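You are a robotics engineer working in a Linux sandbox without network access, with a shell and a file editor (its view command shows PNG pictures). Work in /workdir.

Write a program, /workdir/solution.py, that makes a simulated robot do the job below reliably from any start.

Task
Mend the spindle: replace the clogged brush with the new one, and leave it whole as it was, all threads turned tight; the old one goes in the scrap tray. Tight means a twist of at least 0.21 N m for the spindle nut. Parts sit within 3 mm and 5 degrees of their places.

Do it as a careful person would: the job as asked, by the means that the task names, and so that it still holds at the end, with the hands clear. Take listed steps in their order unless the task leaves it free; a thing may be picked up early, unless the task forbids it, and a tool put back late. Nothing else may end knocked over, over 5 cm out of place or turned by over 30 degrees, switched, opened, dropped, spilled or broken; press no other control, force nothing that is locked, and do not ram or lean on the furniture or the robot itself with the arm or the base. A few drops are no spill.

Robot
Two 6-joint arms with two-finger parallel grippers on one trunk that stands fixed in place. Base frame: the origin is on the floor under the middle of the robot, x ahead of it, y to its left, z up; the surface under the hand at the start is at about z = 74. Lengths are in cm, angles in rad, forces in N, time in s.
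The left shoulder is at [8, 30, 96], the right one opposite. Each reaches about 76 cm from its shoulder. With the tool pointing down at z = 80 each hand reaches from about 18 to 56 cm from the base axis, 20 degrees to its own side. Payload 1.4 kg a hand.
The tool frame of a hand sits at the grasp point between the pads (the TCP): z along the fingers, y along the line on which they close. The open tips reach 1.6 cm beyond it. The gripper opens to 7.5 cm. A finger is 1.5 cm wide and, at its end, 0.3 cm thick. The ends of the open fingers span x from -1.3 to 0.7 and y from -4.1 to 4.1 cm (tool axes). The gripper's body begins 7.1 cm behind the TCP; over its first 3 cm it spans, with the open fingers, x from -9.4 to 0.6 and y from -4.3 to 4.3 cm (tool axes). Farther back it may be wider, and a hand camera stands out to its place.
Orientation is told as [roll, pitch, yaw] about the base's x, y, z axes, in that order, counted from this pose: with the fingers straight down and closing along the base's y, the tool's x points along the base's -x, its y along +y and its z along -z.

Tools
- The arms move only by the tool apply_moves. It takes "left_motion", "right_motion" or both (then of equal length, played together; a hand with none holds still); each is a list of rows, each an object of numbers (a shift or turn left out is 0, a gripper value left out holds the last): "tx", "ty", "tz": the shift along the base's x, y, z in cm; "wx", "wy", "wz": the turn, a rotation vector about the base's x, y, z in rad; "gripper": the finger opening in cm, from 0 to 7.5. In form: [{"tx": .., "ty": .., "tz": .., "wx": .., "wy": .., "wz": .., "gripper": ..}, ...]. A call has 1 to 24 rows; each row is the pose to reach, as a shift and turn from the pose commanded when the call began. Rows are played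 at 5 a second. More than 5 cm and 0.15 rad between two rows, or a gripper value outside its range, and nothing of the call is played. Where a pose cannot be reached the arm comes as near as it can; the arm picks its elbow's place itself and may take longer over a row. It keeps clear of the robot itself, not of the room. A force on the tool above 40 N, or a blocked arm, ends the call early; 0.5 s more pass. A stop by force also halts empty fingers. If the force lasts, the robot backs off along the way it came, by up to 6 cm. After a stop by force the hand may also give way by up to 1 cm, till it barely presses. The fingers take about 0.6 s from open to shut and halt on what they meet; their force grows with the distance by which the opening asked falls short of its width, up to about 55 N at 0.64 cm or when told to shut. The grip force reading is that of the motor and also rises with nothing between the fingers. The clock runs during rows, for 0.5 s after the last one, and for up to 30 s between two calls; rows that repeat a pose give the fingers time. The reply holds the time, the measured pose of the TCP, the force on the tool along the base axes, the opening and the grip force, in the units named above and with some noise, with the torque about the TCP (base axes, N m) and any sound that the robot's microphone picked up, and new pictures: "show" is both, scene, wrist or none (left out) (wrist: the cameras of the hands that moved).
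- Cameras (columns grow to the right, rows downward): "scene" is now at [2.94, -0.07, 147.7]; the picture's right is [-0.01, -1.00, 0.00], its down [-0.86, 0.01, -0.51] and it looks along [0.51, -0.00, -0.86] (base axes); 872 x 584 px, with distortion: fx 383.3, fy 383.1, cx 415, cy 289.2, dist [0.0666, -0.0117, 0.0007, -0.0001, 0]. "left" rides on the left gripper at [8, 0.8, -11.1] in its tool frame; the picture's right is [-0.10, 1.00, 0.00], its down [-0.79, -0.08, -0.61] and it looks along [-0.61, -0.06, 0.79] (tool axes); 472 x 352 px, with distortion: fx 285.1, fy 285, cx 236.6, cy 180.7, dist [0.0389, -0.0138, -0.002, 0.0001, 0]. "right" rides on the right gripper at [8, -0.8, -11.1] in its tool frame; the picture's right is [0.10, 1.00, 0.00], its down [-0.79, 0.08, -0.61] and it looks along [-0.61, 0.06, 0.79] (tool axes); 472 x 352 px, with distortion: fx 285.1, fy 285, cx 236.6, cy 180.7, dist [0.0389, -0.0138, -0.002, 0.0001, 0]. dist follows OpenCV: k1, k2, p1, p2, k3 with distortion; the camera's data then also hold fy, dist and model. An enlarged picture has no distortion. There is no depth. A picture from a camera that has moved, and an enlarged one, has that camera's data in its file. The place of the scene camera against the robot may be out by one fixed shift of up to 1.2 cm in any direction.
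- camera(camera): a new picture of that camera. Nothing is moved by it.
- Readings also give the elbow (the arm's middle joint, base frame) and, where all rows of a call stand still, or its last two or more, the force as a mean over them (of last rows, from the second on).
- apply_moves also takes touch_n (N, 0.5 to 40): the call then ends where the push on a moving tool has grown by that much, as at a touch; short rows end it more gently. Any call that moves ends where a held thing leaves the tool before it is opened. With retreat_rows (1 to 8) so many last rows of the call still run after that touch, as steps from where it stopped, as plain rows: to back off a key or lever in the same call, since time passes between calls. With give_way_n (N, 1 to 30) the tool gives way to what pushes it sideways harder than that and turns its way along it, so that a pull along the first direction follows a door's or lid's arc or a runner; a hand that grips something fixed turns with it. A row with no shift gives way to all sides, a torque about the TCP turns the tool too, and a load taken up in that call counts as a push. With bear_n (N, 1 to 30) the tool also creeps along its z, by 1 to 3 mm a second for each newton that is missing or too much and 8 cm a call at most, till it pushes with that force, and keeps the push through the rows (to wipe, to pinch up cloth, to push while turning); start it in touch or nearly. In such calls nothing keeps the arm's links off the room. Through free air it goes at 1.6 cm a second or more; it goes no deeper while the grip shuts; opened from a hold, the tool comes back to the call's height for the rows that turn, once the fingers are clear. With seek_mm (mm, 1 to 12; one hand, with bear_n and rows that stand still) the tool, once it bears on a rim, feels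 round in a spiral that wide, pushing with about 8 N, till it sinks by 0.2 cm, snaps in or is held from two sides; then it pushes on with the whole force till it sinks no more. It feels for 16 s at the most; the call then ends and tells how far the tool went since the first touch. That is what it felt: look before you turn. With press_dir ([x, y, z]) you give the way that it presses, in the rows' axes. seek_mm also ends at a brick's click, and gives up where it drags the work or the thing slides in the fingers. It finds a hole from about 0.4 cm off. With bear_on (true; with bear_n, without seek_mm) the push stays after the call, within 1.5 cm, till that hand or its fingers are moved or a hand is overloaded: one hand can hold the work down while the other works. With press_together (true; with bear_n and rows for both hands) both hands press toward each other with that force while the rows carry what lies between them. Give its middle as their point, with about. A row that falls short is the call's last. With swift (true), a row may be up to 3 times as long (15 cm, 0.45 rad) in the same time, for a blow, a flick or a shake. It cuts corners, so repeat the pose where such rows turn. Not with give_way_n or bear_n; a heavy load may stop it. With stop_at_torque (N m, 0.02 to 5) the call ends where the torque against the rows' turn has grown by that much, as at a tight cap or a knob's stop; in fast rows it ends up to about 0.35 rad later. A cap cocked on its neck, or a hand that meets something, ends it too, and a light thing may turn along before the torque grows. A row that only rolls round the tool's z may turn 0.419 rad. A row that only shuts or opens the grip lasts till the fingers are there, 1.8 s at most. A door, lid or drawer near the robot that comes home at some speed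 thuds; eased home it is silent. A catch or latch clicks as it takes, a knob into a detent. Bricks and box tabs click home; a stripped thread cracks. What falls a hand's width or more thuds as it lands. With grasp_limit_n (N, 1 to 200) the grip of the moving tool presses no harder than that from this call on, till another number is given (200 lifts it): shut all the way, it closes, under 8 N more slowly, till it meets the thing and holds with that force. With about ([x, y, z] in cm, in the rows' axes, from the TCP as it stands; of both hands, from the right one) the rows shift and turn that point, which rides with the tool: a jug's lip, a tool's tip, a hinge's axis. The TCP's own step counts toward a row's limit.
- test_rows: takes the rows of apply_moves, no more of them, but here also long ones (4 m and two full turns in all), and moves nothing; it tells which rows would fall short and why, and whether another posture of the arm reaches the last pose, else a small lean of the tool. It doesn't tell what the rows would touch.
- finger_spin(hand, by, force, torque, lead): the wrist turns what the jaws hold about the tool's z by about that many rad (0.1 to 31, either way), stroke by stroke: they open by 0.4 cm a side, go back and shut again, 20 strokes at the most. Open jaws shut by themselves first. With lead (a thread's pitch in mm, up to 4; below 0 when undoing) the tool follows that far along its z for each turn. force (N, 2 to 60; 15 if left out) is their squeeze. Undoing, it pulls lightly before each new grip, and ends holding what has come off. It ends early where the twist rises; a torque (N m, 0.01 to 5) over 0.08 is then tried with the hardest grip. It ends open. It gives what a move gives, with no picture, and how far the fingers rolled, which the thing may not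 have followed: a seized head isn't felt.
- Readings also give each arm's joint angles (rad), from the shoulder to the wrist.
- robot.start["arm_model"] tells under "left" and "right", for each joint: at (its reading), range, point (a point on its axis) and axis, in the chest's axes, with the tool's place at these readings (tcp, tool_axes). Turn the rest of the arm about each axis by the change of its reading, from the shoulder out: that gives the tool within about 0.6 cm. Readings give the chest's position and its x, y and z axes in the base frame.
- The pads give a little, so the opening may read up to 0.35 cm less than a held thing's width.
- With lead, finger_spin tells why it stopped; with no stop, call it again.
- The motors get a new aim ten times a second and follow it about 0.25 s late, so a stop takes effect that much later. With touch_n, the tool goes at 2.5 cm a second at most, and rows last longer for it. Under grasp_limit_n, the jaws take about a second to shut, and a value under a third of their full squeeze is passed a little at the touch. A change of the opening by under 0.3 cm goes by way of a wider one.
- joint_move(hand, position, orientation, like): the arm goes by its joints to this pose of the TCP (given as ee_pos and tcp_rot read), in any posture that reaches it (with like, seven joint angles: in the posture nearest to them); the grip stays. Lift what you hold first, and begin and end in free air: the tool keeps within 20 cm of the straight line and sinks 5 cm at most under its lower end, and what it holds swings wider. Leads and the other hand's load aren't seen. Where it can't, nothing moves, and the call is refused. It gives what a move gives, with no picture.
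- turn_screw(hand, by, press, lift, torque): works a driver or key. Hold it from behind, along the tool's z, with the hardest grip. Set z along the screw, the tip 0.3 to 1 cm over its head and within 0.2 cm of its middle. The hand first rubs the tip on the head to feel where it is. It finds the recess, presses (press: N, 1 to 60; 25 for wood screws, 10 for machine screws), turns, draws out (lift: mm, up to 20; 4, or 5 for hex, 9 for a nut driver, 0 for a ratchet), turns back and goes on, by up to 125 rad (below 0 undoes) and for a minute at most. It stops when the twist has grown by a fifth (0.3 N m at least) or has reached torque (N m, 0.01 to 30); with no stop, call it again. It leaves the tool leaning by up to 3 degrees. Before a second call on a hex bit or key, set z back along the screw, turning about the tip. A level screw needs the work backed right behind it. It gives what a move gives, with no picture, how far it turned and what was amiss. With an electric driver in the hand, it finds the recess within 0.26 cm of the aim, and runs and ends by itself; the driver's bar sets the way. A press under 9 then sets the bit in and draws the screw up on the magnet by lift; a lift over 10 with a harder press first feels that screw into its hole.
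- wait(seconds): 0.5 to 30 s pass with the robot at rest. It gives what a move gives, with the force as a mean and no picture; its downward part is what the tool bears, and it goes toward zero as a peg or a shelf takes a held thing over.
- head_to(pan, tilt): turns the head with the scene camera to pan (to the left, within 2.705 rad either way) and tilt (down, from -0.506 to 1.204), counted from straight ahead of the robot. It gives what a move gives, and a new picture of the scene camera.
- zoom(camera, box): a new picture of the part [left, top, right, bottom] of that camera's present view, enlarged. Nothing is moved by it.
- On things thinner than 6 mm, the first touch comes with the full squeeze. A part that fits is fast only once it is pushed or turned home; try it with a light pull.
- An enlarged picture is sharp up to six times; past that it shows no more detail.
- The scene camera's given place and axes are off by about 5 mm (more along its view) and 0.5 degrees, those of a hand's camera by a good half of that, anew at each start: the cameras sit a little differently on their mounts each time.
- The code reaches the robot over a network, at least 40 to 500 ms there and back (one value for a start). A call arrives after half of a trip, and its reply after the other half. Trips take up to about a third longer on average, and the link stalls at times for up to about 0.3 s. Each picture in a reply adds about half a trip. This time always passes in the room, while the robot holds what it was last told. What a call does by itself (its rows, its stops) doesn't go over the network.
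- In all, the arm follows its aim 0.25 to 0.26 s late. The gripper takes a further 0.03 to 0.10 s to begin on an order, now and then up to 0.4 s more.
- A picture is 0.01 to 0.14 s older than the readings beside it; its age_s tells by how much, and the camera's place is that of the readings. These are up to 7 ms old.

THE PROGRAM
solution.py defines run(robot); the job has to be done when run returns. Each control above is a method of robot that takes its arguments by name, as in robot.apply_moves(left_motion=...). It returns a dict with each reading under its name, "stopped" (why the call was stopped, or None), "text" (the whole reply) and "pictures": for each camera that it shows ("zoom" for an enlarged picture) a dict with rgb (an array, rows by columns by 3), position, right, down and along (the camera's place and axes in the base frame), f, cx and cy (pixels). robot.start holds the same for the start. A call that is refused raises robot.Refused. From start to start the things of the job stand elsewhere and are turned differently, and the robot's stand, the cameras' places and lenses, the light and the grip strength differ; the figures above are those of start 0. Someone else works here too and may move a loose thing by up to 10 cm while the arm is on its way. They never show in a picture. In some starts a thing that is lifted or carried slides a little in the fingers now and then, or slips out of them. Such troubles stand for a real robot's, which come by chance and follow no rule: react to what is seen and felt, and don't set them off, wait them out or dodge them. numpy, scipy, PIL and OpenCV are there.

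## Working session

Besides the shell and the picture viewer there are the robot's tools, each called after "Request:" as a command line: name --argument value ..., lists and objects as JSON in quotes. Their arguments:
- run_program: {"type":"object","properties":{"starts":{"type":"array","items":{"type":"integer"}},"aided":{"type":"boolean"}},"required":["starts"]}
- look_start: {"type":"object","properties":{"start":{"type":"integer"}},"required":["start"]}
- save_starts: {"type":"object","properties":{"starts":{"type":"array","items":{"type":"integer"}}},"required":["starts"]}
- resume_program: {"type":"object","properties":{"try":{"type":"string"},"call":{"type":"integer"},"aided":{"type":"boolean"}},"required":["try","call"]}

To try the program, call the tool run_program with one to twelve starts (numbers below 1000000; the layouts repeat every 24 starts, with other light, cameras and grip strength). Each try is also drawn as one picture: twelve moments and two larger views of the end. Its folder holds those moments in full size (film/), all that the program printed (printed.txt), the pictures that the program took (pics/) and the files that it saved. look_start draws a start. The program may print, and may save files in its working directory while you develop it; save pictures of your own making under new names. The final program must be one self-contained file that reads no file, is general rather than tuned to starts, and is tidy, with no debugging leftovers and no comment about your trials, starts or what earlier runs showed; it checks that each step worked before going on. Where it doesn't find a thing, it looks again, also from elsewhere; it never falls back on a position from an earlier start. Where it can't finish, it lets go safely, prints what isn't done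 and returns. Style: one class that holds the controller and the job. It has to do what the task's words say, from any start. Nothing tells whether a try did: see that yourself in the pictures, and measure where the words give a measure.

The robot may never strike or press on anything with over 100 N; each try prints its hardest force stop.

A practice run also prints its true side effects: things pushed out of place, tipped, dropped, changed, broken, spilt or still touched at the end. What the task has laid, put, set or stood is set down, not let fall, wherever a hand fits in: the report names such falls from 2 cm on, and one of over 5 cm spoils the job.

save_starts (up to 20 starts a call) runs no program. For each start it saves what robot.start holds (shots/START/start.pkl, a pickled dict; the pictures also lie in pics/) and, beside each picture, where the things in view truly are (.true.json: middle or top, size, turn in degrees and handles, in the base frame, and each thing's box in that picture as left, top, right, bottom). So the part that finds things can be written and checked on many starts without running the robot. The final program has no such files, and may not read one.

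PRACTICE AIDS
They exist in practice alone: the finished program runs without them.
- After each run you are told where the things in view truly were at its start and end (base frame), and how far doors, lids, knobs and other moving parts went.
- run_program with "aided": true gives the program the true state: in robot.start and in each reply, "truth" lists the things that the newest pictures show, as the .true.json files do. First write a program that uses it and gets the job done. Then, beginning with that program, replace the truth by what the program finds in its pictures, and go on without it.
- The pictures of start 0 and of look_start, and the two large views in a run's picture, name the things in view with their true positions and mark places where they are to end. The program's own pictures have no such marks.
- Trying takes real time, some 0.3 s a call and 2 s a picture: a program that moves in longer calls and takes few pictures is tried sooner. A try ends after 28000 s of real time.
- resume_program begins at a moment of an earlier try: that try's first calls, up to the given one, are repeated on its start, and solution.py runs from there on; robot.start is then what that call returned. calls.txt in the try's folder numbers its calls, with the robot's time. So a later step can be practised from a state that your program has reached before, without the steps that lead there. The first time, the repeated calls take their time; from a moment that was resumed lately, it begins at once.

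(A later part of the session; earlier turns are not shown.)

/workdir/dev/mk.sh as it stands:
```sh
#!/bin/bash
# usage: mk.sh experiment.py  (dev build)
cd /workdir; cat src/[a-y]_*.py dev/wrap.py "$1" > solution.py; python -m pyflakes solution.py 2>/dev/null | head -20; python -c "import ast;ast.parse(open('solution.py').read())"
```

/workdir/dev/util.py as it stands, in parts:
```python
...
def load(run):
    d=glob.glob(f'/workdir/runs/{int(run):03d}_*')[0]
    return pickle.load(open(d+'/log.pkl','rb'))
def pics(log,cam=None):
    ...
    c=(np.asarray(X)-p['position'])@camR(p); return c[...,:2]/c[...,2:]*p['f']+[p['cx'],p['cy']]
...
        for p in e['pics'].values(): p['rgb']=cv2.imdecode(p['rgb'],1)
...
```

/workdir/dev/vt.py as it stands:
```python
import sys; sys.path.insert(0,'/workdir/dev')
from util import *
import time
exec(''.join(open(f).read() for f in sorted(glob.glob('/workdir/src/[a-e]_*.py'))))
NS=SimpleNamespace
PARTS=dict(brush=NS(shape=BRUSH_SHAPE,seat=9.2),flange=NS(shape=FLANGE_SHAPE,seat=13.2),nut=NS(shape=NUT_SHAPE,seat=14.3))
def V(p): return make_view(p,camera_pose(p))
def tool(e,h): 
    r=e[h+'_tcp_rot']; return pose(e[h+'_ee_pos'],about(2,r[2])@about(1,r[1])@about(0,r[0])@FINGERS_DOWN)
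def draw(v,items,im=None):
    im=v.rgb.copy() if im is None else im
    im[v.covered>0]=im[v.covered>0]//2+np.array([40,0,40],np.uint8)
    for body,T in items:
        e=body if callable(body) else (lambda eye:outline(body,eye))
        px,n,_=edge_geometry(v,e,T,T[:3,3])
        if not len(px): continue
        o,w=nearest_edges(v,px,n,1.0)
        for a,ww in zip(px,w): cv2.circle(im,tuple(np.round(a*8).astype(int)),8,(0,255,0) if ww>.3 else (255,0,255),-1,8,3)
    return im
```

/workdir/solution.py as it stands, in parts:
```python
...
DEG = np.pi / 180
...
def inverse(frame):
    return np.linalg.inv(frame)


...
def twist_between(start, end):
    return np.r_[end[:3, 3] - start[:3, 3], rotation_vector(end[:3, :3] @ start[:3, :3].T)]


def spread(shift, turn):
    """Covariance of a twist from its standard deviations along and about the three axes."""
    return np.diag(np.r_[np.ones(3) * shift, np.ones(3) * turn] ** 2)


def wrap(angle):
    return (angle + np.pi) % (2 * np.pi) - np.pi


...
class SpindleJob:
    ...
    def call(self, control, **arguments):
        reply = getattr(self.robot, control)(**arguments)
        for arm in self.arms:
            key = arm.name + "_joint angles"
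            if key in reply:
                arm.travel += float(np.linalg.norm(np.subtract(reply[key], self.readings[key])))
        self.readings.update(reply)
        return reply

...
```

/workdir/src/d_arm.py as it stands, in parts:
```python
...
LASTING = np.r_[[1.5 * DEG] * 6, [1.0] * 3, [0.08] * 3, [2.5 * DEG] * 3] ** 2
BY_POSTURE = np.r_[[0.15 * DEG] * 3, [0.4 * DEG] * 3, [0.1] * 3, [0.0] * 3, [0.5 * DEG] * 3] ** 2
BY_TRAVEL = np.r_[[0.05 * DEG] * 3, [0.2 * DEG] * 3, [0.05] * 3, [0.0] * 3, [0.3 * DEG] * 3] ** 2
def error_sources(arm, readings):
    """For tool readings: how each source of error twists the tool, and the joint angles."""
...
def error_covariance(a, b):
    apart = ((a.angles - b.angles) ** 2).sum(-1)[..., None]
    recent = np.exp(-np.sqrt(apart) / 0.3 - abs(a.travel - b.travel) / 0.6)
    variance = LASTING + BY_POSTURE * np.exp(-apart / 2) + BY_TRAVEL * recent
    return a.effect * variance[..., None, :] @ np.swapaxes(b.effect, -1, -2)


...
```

```bash
cd /workdir; for d in runs/01[0-5]*; do echo == $d; grep -E "sight_spindle|error|unreach|Trace|Setback|DEV|STOP|grip t" $d/printed.txt | cut -c1-120; grep -E "turn -0.06" $d/printed.txt | sed -E 's/.*\], (-?[0-9.]+)\).*T \[.*, (-?[0-9.]+)\] w.*/\1:\2/' | tr '\n' ' '; echo; done
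```

```text
== runs/010_start1
   fit3 #9 sight_spindle sup 0.72 n 420 d [-0.05  1.07  0.37] deg [ 0.76 -3.22  0.65] sd [0.05 0.04 0.03] [0.09 0.1  0.1
   error [ 0.02 -1.07 -0.36] [-0.76  3.21 -0.65] 2.274689055361739
   fit4 #11 sight_spindle sup 0.73 n 413 d [0.02 0.01 0.04] deg [-0.04 -0.12 -0.04] sd [0.04 0.03 0.03] [0.08 0.09 0.14]
   error [ 0.03 -1.11 -0.4 ] [-0.8   3.27 -0.68] 2.4561828569087893
   fit5 #13 sight_spindle sup 0.68 n 417 d [0.04 0.4  0.14] deg [ 1.44 -1.08  0.44] sd [0.04 0.03 0.02] [0.07 0.11 0.14]
   error [ 0.12 -1.53 -0.52] [-0.72  2.99 -1.17] 3.89060678308961
   fit6 #15 sight_spindle sup 0.74 n 397 d [ 0.25 -0.58 -0.05] deg [-0.59 -0.43 -0.11] sd [0.02 0.04 0.03] [0.11 0.07 0.
   error [-0.29 -0.62 -0.41] [-0.81  2.98 -0.84] 6.4522582035603975
   fit7 #17 sight_spindle sup 0.66 n 428 d [-0.01  0.16  0.11] deg [-0.1   0.15 -0.23] sd [0.03 0.04 0.03] [0.11 0.13 0.
   error [-0.11 -1.29 -0.68] [-0.8   3.11 -0.05] 8.656815301936396
   fit8 #19 sight_spindle sup 0.57 n 354 d [-0.06  0.09  0.06] deg [-0.08  0.14 -0.08] sd [0.06 0.07 0.05] [0.13 0.16 0.
   error [-0.17 -1.42 -0.7 ] [-0.82  3.05  0.07] 9.305641164552862
   fit9 #21 sight_spindle sup 0.73 n 408 d [-0.02 -0.01  0.05] deg [ 0.   -0.01 -0.04] sd [0.04 0.03 0.03] [0.08 0.09 0.
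   error [ 0.02 -1.1  -0.45] [-0.82  3.24 -0.65] 11.237161032428935
   fit10 #23 sight_spindle sup 0.74 n 325 d [-0.02  0.07  0.08] deg [-0.09  0.12  0.11] sd [0.01 0.01 0.02] [0.04 0.04 0
   error [ 0.05 -1.14 -0.55] [-0.78  3.21 -0.82] 11.744914909814426
   fit11 #25 sight_spindle sup 0.73 n 321 d [ 0.04 -0.03 -0.03] deg [-0.02  0.07 -0.04] sd [0.02 0.01 0.02] [0.04 0.05 0
   error [ 0.03 -1.36 -0.54] [-0.45  3.09 -0.95] 12.639683595006304
   fit12 #27 sight_spindle sup 0.69 n 301 d [ 0.01 -0.01  0.13] deg [-0.02  0.03  0.09] sd [0.01 0.02 0.02] [0.07 0.04 0
   error [-0.18 -0.85 -0.59] [-1.1   3.04 -0.83] 14.399037737866689
   fit13 #29 sight_spindle sup 0.74 n 327 d [ 0.04 -0.01  0.09] deg [-0.04  0.02  0.  ] sd [0.01 0.01 0.02] [0.04 0.04 0
   error [-0.01 -1.11 -0.62] [-0.78  3.26 -0.78] 15.265118565503462
  #35 grip t 57.3 tip [-0.11  0.1  14.82] rot [-0.019, -0.257, 0.663] F [2.5, 2.0, 1.4] T [-0.03, 0.18, 0.04] w 2.68 56.
DEV real 135 s cpu 6 s calls 61
-76.0:0.09 -79.0:0.12 -83.0:0.13 -86.0:0.1 -89.0:0.15 -92.0:0.2 -95.0:0.17 -98.0:0.3 -102.0:0.4 -104.0:0.48 -107.0:0.6 -107.0:0.53 -107.0:0.54 -108.0:0.55 
== runs/010_start13
   fit3 #9 sight_spindle sup 0.75 n 405 d [ 0.12 -0.08 -0.02] deg [-0.54  0.28  2.31] sd [0.05 0.04 0.03] [0.08 0.1  0.1
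   error [-0.12  0.08  0.02] [ 0.54 -0.28 -2.31] 2.0875506410551177
   fit4 #11 sight_spindle sup 0.74 n 384 d [ 0.08 -0.08  0.05] deg [-0.   -0.05 -0.3 ] sd [0.04 0.03 0.03] [0.08 0.09 0.
   error [-0.18  0.14 -0.03] [ 0.45 -0.29 -2.03] 2.2950138908127555
   fit5 #13 sight_spindle sup 0.73 n 411 d [-0.24  0.31  0.11] deg [-0.72  0.16  0.43] sd [0.04 0.03 0.02] [0.07 0.1  0.
   error [ 0.09 -0.17 -0.15] [ 0.7  -0.73 -2.48] 3.6228060432221603
   fit6 #15 sight_spindle sup 0.77 n 394 d [ 0.31 -0.16 -0.02] deg [-0.05  0.17  0.22] sd [0.02 0.04 0.02] [0.11 0.06 0.
   error [-0.51  0.05 -0.04] [-0.15 -0.61 -2.33] 6.184757057586019
   fit7 #17 sight_spindle sup 0.67 n 424 d [ 0.15  0.25 -0.17] deg [-0.13  0.2  -0.17] sd [0.03 0.04 0.02] [0.11 0.14 0.
   error [-0.3  -0.16  0.23] [ 1.   -0.07 -1.98] 8.182134588249664
unreachable 0 40 16 6
   fit8 #19 sight_spindle sup 0.75 n 384 d [-0.04 -0.01  0.  ] deg [-0.06 -0.05 -0.  ] sd [0.04 0.03 0.03] [0.08 0.09 0.
   error [-0.15  0.1  -0.02] [ 0.47 -0.31 -2.19] 9.353606312193524
   fit9 #21 sight_spindle sup 0.76 n 308 d [ 0.01 -0.    0.09] deg [-0.03  0.12  0.08] sd [0.01 0.01 0.02] [0.04 0.04 0.
   error [-0.18  0.11 -0.14] [ 0.41 -0.39 -2.26] 9.73122251947282
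   fit10 #23 sight_spindle sup 0.76 n 308 d [-0.02  0.05  0.  ] deg [-0.09  0.09  0.06] sd [0.01 0.01 0.02] [0.04 0.05 0
   error [ 0.05 -0.17 -0.15] [ 0.69 -0.68 -2.44] 10.603371016003083
   fit11 #25 sight_spindle sup 0.74 n 293 d [-0.04  0.    0.09] deg [ 0.15 -0.    0.04] sd [0.01 0.02 0.02] [0.07 0.04 0
   error [-0.42  0.12 -0.15] [-0.11 -0.46 -2.26] 12.361446952929585
   fit12 #27 sight_spindle sup 0.75 n 317 d [-0.08  0.09  0.05] deg [-0.02  0.03  0.17] sd [0.01 0.01 0.02] [0.04 0.04 0
   error [-0.11  0.01 -0.18] [ 0.35 -0.35 -2.39] 13.2453915213274
  #33 grip t 55.0 tip [-0.15 -0.06 14.79] rot [0.004, -0.194, 0.662] F [-0.5, 0.0, 0.1] T [-0.02, 0.0, 0.03] w 2.69 58.3
DEV real 134 s cpu 6 s calls 59
-76.0:0.06 -79.0:0.1 -82.0:0.12 -86.0:0.11 -89.0:0.13 -92.0:0.17 -95.0:0.2 -98.0:0.32 -101.0:0.32 -104.0:0.44 -107.0:0.58 -107.0:0.52 -107.0:0.47 -108.0:0.34 
== runs/010_start3
   fit3 #9 sight_spindle sup 0.80 n 418 d [-0.88  1.04  0.8 ] deg [ 2.58 -6.27  2.11] sd [0.04 0.04 0.02] [0.08 0.1  0.1
   error [ 0.75 -1.1  -0.84] [-2.58  6.25 -2.11] 1.972789874471542
   fit4 #11 sight_spindle sup 0.79 n 413 d [-0.06  0.08  0.08] deg [-0.06 -0.15 -0.07] sd [0.04 0.03 0.02] [0.07 0.09 0.
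   error [ 0.83 -1.24 -0.98] [-2.82  6.23 -2.05] 2.0822293554644635
   fit5 #13 sight_spindle sup 0.73 n 404 d [-0.14  0.31 -0.22] deg [ 3.53 -0.63  0.16] sd [0.04 0.03 0.03] [0.08 0.1  0.
   error [ 1.23 -1.63 -0.78] [-3.36  5.22 -2.2 ] 3.5025511499885074
   fit6 #15 sight_spindle sup 0.81 n 392 d [ 0.07 -0.29 -0.12] deg [-0.32 -0.95 -0.19] sd [0.02 0.04 0.02] [0.12 0.06 0.
   error [ 0.52 -0.88 -0.86] [-2.3   6.34 -2.03] 6.159287870102114
   fit7 #17 sight_spindle sup 0.74 n 431 d [-0.36 -0.01  0.64] deg [-0.55 -0.15 -0.23] sd [0.03 0.04 0.02] [0.1  0.13 0.
   error [ 1.02 -1.2  -2.05] [-2.17  6.3  -1.41] 8.100324964028966
unreachable 0 40 16 6
   fit8 #19 sight_spindle sup 0.79 n 403 d [ 0.03 -0.02  0.01] deg [ 0.06 -0.06 -0.06] sd [0.04 0.03 0.03] [0.07 0.09 0.
   error [ 0.84 -1.22 -1.06] [-2.8   6.23 -1.94] 9.190854193348382
   fit9 #21 sight_spindle sup 0.80 n 328 d [ 0.02 -0.    0.11] deg [-0.04 -0.03  0.  ] sd [0.01 0.01 0.02] [0.04 0.04 0.
   error [ 0.83 -1.27 -1.08] [-2.75  6.23 -1.98] 9.505920852961868
   fit10 #23 sight_spindle sup 0.77 n 312 d [-0.04 -0.06  0.01] deg [ 0.01  0.02 -0.1 ] sd [0.02 0.01 0.02] [0.04 0.07 0
   error [ 0.93 -1.24 -0.99] [-2.49  5.91 -1.97] 10.39246639606724
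   fit11 #25 sight_spindle sup 0.75 n 291 d [ 0.03 -0.01  0.09] deg [ 0.04 -0.05 -0.13] sd [0.01 0.02 0.02] [0.08 0.04 0
   error [ 0.74 -1.26 -1.06] [-3.16  6.18 -1.89] 12.154575643531766
   fit12 #27 sight_spindle sup 0.80 n 327 d [ 0.05 -0.04  0.07] deg [-0.03 -0.02 -0.12] sd [0.01 0.01 0.02] [0.04 0.04 0
   error [ 0.78 -1.21 -1.11] [-2.74  6.28 -1.85] 13.027224484704433
  #33 grip t 64.5 tip [ 0.03  0.   14.86] rot [-0.013, -0.326, 0.548] F [0.3, -0.1, 0.6] T [0.09, 0.1, 0.04] w 2.71 54.9
DEV real 145 s cpu 6 s calls 59
-75.0:0.07 -79.0:0.1 -82.0:0.12 -85.0:0.14 -88.0:0.16 -91.0:0.23 -95.0:0.24 -97.0:0.32 -100.0:0.4 -103.0:0.44 -105.0:0.49 -105.0:0.35 -106.0:0.31 -106.0:0.31 
== runs/010_start6
   fit3 #9 sight_spindle sup 0.67 n 417 d [-0.92 -1.62  0.43] deg [-0.95 -4.9  -4.02] sd [0.04 0.05 0.03] [0.1  0.09 0.1
   error [ 0.77  1.69 -0.47] [0.95 4.89 4.01] 2.1548885621719256
   fit4 #11 sight_spindle sup 0.70 n 403 d [ 0.02 -0.11  0.08] deg [ 0.09 -0.13  0.1 ] sd [0.04 0.03 0.03] [0.08 0.09 0.
   error [ 0.85  1.85 -0.58] [1.22 4.84 3.97] 2.3006726490950187
   fit5 #13 sight_spindle sup 0.65 n 380 d [ 0.2   0.15 -0.08] deg [ 2.47 -1.08  0.09] sd [0.03 0.04 0.03] [0.12 0.07 0.
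   error [ 0.51  1.85 -0.53] [0.78 4.82 3.9 ] 3.673950479688668
   fit6 #15 sight_spindle sup 0.72 n 413 d [-0.21 -0.23  0.03] deg [-0.26 -0.26 -0.23] sd [0.04 0.02 0.02] [0.07 0.11 0.
   error [ 1.38  2.19 -0.6 ] [1.1  4.05 4.27] 6.291408406762186
   fit7 #17 sight_spindle sup 0.61 n 424 d [-0.24  0.14  0.49] deg [ 0.35 -0.16  0.48] sd [0.03 0.04 0.03] [0.12 0.14 0.
   error [ 0.89  1.74 -1.29] [0.59 5.04 2.55] 8.314523084678394
unreachable 0 40 16 6
   fit8 #19 sight_spindle sup 0.69 n 392 d [ 0.1   0.09 -0.01] deg [-0.04 -0.05  0.27] sd [0.04 0.03 0.03] [0.08 0.09 0.
   error [ 0.8   1.79 -0.6 ] [1.14 4.85 3.6 ] 9.474627821329356
   fit9 #21 sight_spindle sup 0.71 n 316 d [0.09 0.11 0.11] deg [0.05 0.04 0.09] sd [0.01 0.01 0.02] [0.04 0.04 0.09]
   error [ 0.85  1.87 -0.69] [1.07 4.77 3.7 ] 9.856790090529234
   fit10 #23 sight_spindle sup 0.64 n 293 d [ 0.1  -0.03  0.09] deg [-0.28  0.06 -0.27] sd [0.01 0.02 0.02] [0.08 0.04 0
   error [ 0.66  2.02 -0.68] [1.62 4.6  4.06] 10.73962529598946
   fit11 #25 sight_spindle sup 0.73 n 323 d [-0.07  0.05  0.01] deg [0.14 0.05 0.08] sd [0.02 0.01 0.02] [0.03 0.05 0.11
   error [ 1.18  1.98 -0.63] [0.54 4.41 3.96] 12.489924984614241
   fit12 #27 sight_spindle sup 0.71 n 314 d [0.06 0.05 0.06] deg [ 0.04 -0.    0.06] sd [0.01 0.01 0.02] [0.04 0.04 0.09
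   error [ 0.83  1.86 -0.72] [1.09 4.79 3.75] 13.3581133282356
  #33 grip t 50.7 tip [-0.08 -0.09 14.77] rot [0.033, -0.284, -0.712] F [0.7, -1.0, 0.1] T [0.07, 0.01, -0.06] w 2.67 58
DEV real 128 s cpu 6 s calls 59
-75.0:0.07 -78.0:0.11 -81.0:0.11 -85.0:0.16 -88.0:0.21 -91.0:0.19 -94.0:0.2 -94.0:0.2 -96.0:0.24 -98.0:0.34 -100.0:0.38 -102.0:0.41 -104.0:0.48 -107.0:0.58 
== runs/010_start7
   fit3 #9 sight_spindle sup 0.75 n 385 d [-0.12  0.86 -0.16] deg [ 0.04  2.18 -1.25] sd [0.05 0.04 0.03] [0.08 0.1  0.1
   error [ 0.13 -0.86  0.16] [-0.05 -2.18  1.25] 2.158680626637746
   fit4 #11 sight_spindle sup 0.76 n 402 d [0.07 0.03 0.1 ] deg [-0.14  0.01  0.13] sd [0.03 0.03 0.03] [0.08 0.09 0.14]
   error [ 0.08 -0.88  0.04] [ 0.17 -2.24  1.01] 2.3876718928467437
   fit5 #13 sight_spindle sup 0.73 n 409 d [0.07 0.07 0.  ] deg [-1.54  0.48  0.41] sd [0.02 0.04 0.03] [0.11 0.07 0.14]
   error [ 0.04 -0.89 -0.  ] [ 0.53 -2.49  0.52] 3.730966722733318
   fit6 #15 sight_spindle sup 0.79 n 414 d [-0.25 -0.13  0.09] deg [ 0.2   0.46 -0.21] sd [0.04 0.02 0.02] [0.07 0.1  0.
   error [ 0.21 -0.83 -0.06] [-0.43 -2.26  0.98] 6.289117617422683
   fit7 #17 sight_spindle sup 0.71 n 423 d [ 0.29 -0.13 -0.08] deg [-0.17  0.22  0.18] sd [0.03 0.04 0.02] [0.11 0.13 0.
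   error [-0.07 -0.74  0.36] [-0.21 -1.96  1.25] 8.305785909433048
unreachable 0 40 16 6
   fit8 #19 sight_spindle sup 0.77 n 404 d [0.03 0.04 0.01] deg [0.01 0.1  0.06] sd [0.03 0.03 0.03] [0.08 0.09 0.14]
   error [ 0.08 -0.9   0.03] [ 0.16 -2.3   0.95] 9.521492699740644
   fit9 #21 sight_spindle sup 0.78 n 324 d [0.01 0.02 0.04] deg [0.03 0.08 0.  ] sd [0.01 0.01 0.02] [0.04 0.04 0.08]
   error [ 0.05 -0.95 -0.02] [ 0.15 -2.29  0.98] 9.878429668966305
   fit10 #23 sight_spindle sup 0.69 n 300 d [-0.   -0.06  0.06] deg [-0.04  0.13 -0.27] sd [0.01 0.02 0.02] [0.07 0.04 0
   error [-0.04 -0.93 -0.06] [ 0.27 -2.52  0.94] 10.763717757669639
   fit11 #25 sight_spindle sup 0.80 n 322 d [-0.   -0.    0.01] deg [0.14 0.1  0.06] sd [0.02 0.01 0.02] [0.03 0.05 0.11
   error [ 0.19 -0.81 -0.06] [-0.12 -2.27  0.96] 12.51955003895393
   fit12 #27 sight_spindle sup 0.77 n 327 d [-0.08 -0.06  0.04] deg [ 0.01 -0.   -0.13] sd [0.01 0.01 0.02] [0.04 0.04 0
   error [ 0.13 -0.88 -0.06] [ 0.16 -2.28  1.12] 13.388686967176406
  #33 grip t 48.5 tip [-0.05  0.04 14.68] rot [-0.027, -0.178, -0.681] F [-1.5, 0.3, 1.1] T [0.06, -0.01, -0.07] w 2.68 
DEV real 130 s cpu 6 s calls 59
-75.0:0.09 -78.0:0.12 -81.0:0.12 -85.0:0.1 -88.0:0.22 -89.0:0.15 -91.0:0.21 -94.0:0.21 -96.0:0.25 -98.0:0.32 -101.0:0.42 -103.0:0.49 -105.0:0.49 -107.0:0.56 
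== runs/010_start9
   fit3 #9 sight_spindle sup 0.78 n 419 d [ 0.38 -0.38  0.19] deg [ 1.06 -1.69  1.75] sd [0.05 0.04 0.02] [0.07 0.11 0.1
   error [-0.37  0.38 -0.19] [-1.06  1.68 -1.75] 2.093233721178117
   fit4 #11 sight_spindle sup 0.79 n 409 d [-0.05 -0.05  0.05] deg [ 0.12 -0.15  0.06] sd [0.04 0.03 0.03] [0.07 0.09 0.
   error [-0.33  0.44 -0.23] [-1.2   1.86 -1.68] 2.3509447997137514
   fit5 #13 sight_spindle sup 0.75 n 376 d [0.03 0.31 0.02] deg [2.24 1.06 0.14] sd [0.02 0.05 0.03] [0.14 0.06 0.16]
   error [-0.35  0.09 -0.24] [-2.07  1.08 -1.66] 3.6902800826059776
   fit6 #15 sight_spindle sup 0.82 n 410 d [-0.03 -0.21  0.08] deg [ 0.11 -0.69 -0.12] sd [0.03 0.03 0.02] [0.07 0.09 0.
   error [-0.4   0.67 -0.3 ] [-1.25  2.76 -1.22] 6.237159742110918
   fit7 #17 sight_spindle sup 0.77 n 428 d [ 0.18 -0.01  0.02] deg [-0.17  0.2   0.41] sd [0.03 0.03 0.02] [0.09 0.14 0.
   error [-0.59  0.43 -0.31] [-0.08  1.29 -2.57] 8.481987129684404
   fit8 #19 sight_spindle sup 0.72 n 354 d [-0.    0.05  0.02] deg [-0.05  0.09  0.19] sd [0.04 0.06 0.05] [0.11 0.15 0.
   error [-0.68  0.36 -0.28] [ 0.18  1.15 -2.73] 9.09689443977268
   fit9 #21 sight_spindle sup 0.79 n 404 d [-0.03 -0.   -0.  ] deg [ 0.02 -0.04  0.05] sd [0.04 0.03 0.02] [0.07 0.09 0.
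   error [-0.32  0.44 -0.22] [-1.18  1.87 -1.77] 11.044172026558908
   fit10 #23 sight_spindle sup 0.81 n 308 d [-0.03 -0.06  0.05] deg [ 0.01 -0.07  0.03] sd [0.01 0.01 0.02] [0.04 0.05 0
   error [-0.24  0.54 -0.3 ] [-1.17  1.96 -1.77] 11.583745005867545
   fit11 #25 sight_spindle sup 0.74 n 295 d [0.01 0.01 0.04] deg [-0.14  0.05 -0.17] sd [0.01 0.02 0.02] [0.07 0.04 0.19
   error [-0.31  0.28 -0.31] [-1.47  1.46 -1.58] 12.455815530538572
   fit12 #27 sight_spindle sup 0.81 n 304 d [ 0.02 -0.01 -0.02] deg [0.05 0.03 0.2 ] sd [0.02 0.01 0.02] [0.04 0.07 0.17
   error [-0.37  0.66 -0.3 ] [-1.36  2.42 -1.66] 14.198352474192852
   fit13 #29 sight_spindle sup 0.80 n 332 d [-0.02 -0.01  0.05] deg [ 0.01 -0.04  0.03] sd [0.01 0.01 0.02] [0.03 0.05 0
   error [-0.24  0.55 -0.33] [-1.18  2.05 -1.74] 15.057473536674735
  #34 grip t 55.1 tip [ 0.01  0.1  14.76] rot [0.042, -0.225, -0.435] F [-3.2, 1.3, 0.2] T [0.09, -0.23, 0.03] w 2.68 58
DEV real 128 s cpu 6 s calls 60
-76.0:0.11 -79.0:0.12 -82.0:0.14 -86.0:0.13 -89.0:0.07 -92.0:0.18 -95.0:0.26 -98.0:0.32 -101.0:0.36 -104.0:0.47 -106.0:0.59 -109.0:0.67 -109.0:0.58 -109.0:0.57 
```

```bash
cd /workdir && ls src dev
sed -i "s#def load2(run):\n##" dev/util.py
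python - <<'EOF'
s=open('/workdir/dev/util.py').read()
s=s.replace("""def load2(run):
    d=glob.glob(f'/workdir/runs/{int(run):03d}_*')[0]
    D=pickle.load(open(d+'/log.pkl','rb'))
    for e in D['log']:""","""def rundir(run):
    r,_,st=str(run).partition(':')
    return sorted(glob.glob(f'/workdir/runs/{int(r):03d}_start'+(st or '*')))[0]
def load2(run,decode=True):
    D=pickle.load(open(rundir(run)+'/log.pkl','rb'))
    for e in D['log'] if decode else ():""")
open('/workdir/dev/util.py','w').write(s)
s=open('/workdir/dev/vt.py').read()
s=s.replace("[a-c]_*.py","[a-e]_*.py")
open('/workdir/dev/vt.py','w').write(s)
EOF
cat > dev/hyper.py <<'EOF'
from vt import *
from scipy.optimize import minimize
sets=[]
for r in sys.argv[1:]:
  for d in glob.glob(f'/workdir/runs/{int(r):03d}_start*'):
    D=pickle.load(open(d+'/log.pkl','rb')); L=D['log']
    for h in ('left','right'):
        tr=np.r_[0,np.cumsum([np.linalg.norm(np.subtract(a[h+'_joint angles'],b[h+'_joint angles'])) for a,b in zip(L,L[1:])])]
        S=[]
        for f in D['fits']:
            if f['who']!='sight_spindle' or L[f['pic']]['kw']['camera']!=h or f['res']['support']<0.5: continue
            arm=NS(base=np.array([6,30 if h=='left' else -30,96.]),travel=tr[f['pic']])
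            s=error_sources(arm,f['reading']); s.z=twist_between(f['reading'],f['frame']@inverse(f['res']['pose'])@f['tool']); s.R=f['res']['cov']; S.append(s)
        if len(S)>2: sets.append(S)
print(len(sets),[len(S) for S in sets])
names='Lj123 Lj456 Lbase Lts Ltr Pj123 Pj456 Pbase Ptr Tj123 Tj456 Tbase Ttr ws wr'.split()
x0=np.log([1.5,1.5,1,.08,.5,.15,.4,.1,.2,.05,.2,.05,.2,.03,.15])
def setp(x):
    global LASTING,BY_POSTURE,BY_TRAVEL
    import vt
    p=np.exp(x); d=DEG
    vt.LASTING=np.r_[[p[0]*d]*3,[p[1]*d]*3,[p[2]]*3,[p[3]]*3,[p[4]*d]*3]**2
    vt.BY_POSTURE=np.r_[[p[5]*d]*3,[p[6]*d]*3,[p[7]]*3,[0]*3,[p[8]*d]*3]**2
    vt.BY_TRAVEL=np.r_[[p[9]*d]*3,[p[10]*d]*3,[p[11]]*3,[0]*3,[p[12]*d]*3]**2
    return spread(p[13],p[14]*d)
def nll(x,show=False):
    W=setp(x); t=0
    for S in sets:
        K=np.block([[error_covariance(a,b) for b in S] for a in S])+block_diag(*[s.R+W for s in S]); z=np.concatenate([s.z for s in S])
        Lc=np.linalg.cholesky(K); y=np.linalg.solve(Lc,z); t+=.5*y@y+np.log(np.diag(Lc)).sum()
        if show:
            e=np.array([Lc[6*k:6*k+6,6*k:6*k+6]@y[6*k:6*k+6] for k in range(len(S))])
            print(np.linalg.norm(e[:,:3],axis=1).round(2),(np.linalg.norm(e[:,3:],axis=1)/DEG).round(1))
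    return t+.5*((x-x0)**2).sum()/4
r=minimize(nll,x0,method='L-BFGS-B',options=dict(maxiter=25)); print(dict(zip(names,np.exp(r.x).round(3).tolist()))); nll(r.x,True)
EOF
python dev/hyper.py 9 10
```

```text
dev:
base.py
e1.py
e2.py
e3.py
e4.py
e5.py
fit0.py
fits.py
kin.py
lay.py
mk.sh
pics.py
t1.py
t10.py
t2.py
t3.py
t4.py
t5.py
t6.py
t7.py
t8.py
t9.py
util.py
vt.py
wrap.py

src:
a_geometry.py
b_shapes.py
c_vision.py
d_arm.py
e_survey.py
f_control.py
7 [8, 10, 10, 10, 10, 11, 11]
{'Lj123': 0.484, 'Lj456': 2.392, 'Lbase': 0.961, 'Lts': 0.15, 'Ltr': 0.249, 'Pj123': 0.022, 'Pj456': 0.022, 'Pbase': 0.082, 'Ptr': 0.078, 'Tj123': 0.045, 'Tj456': 0.007, 'Tbase': 0.008, 'Ttr': 0.008, 'ws': 0.008, 'wr': 0.007}
[0.17 0.09 0.23 0.17 0.15 0.12 0.15 0.04] [3.5 0.2 0.6 0.1 0.3 0.1 0.2 0. ]
[0.14 0.11 0.31 0.09 0.25 0.04 0.09 0.02 0.1  0.13] [2.4 0.3 0.5 0.4 0.2 0.1 0.1 0.2 0.2 0.1]
[0.88 0.1  0.2  0.19 0.19 0.05 0.08 0.09 0.03 0.1 ] [2.5 0.1 0.4 0.2 0.3 0.1 0.  0.2 0.1 0.1]
[1.92 0.09 0.11 0.23 0.32 0.11 0.12 0.08 0.06 0.08] [6.4 0.2 1.  0.2 0.4 0.2 0.1 0.3 0.1 0.1]
[1.58 0.06 0.06 0.18 0.3  0.04 0.1  0.03 0.09 0.09] [7.1 0.1 0.4 0.3 0.3 0.1 0.  0.1 0.2 0.1]
[0.57 0.09 0.19 0.22 0.22 0.04 0.03 0.06 0.05 0.01 0.06] [2.7 0.2 0.6 0.1 0.4 0.3 0.1 0.1 0.2 0.1 0.1]
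[1.13 0.05 0.34 0.38 0.27 0.17 0.05 0.1  0.06 0.13 0.1 ] [3.4 0.1 0.4 0.2 0.3 0.2 0.1 0.1 0.1 0.1 0. ]
```

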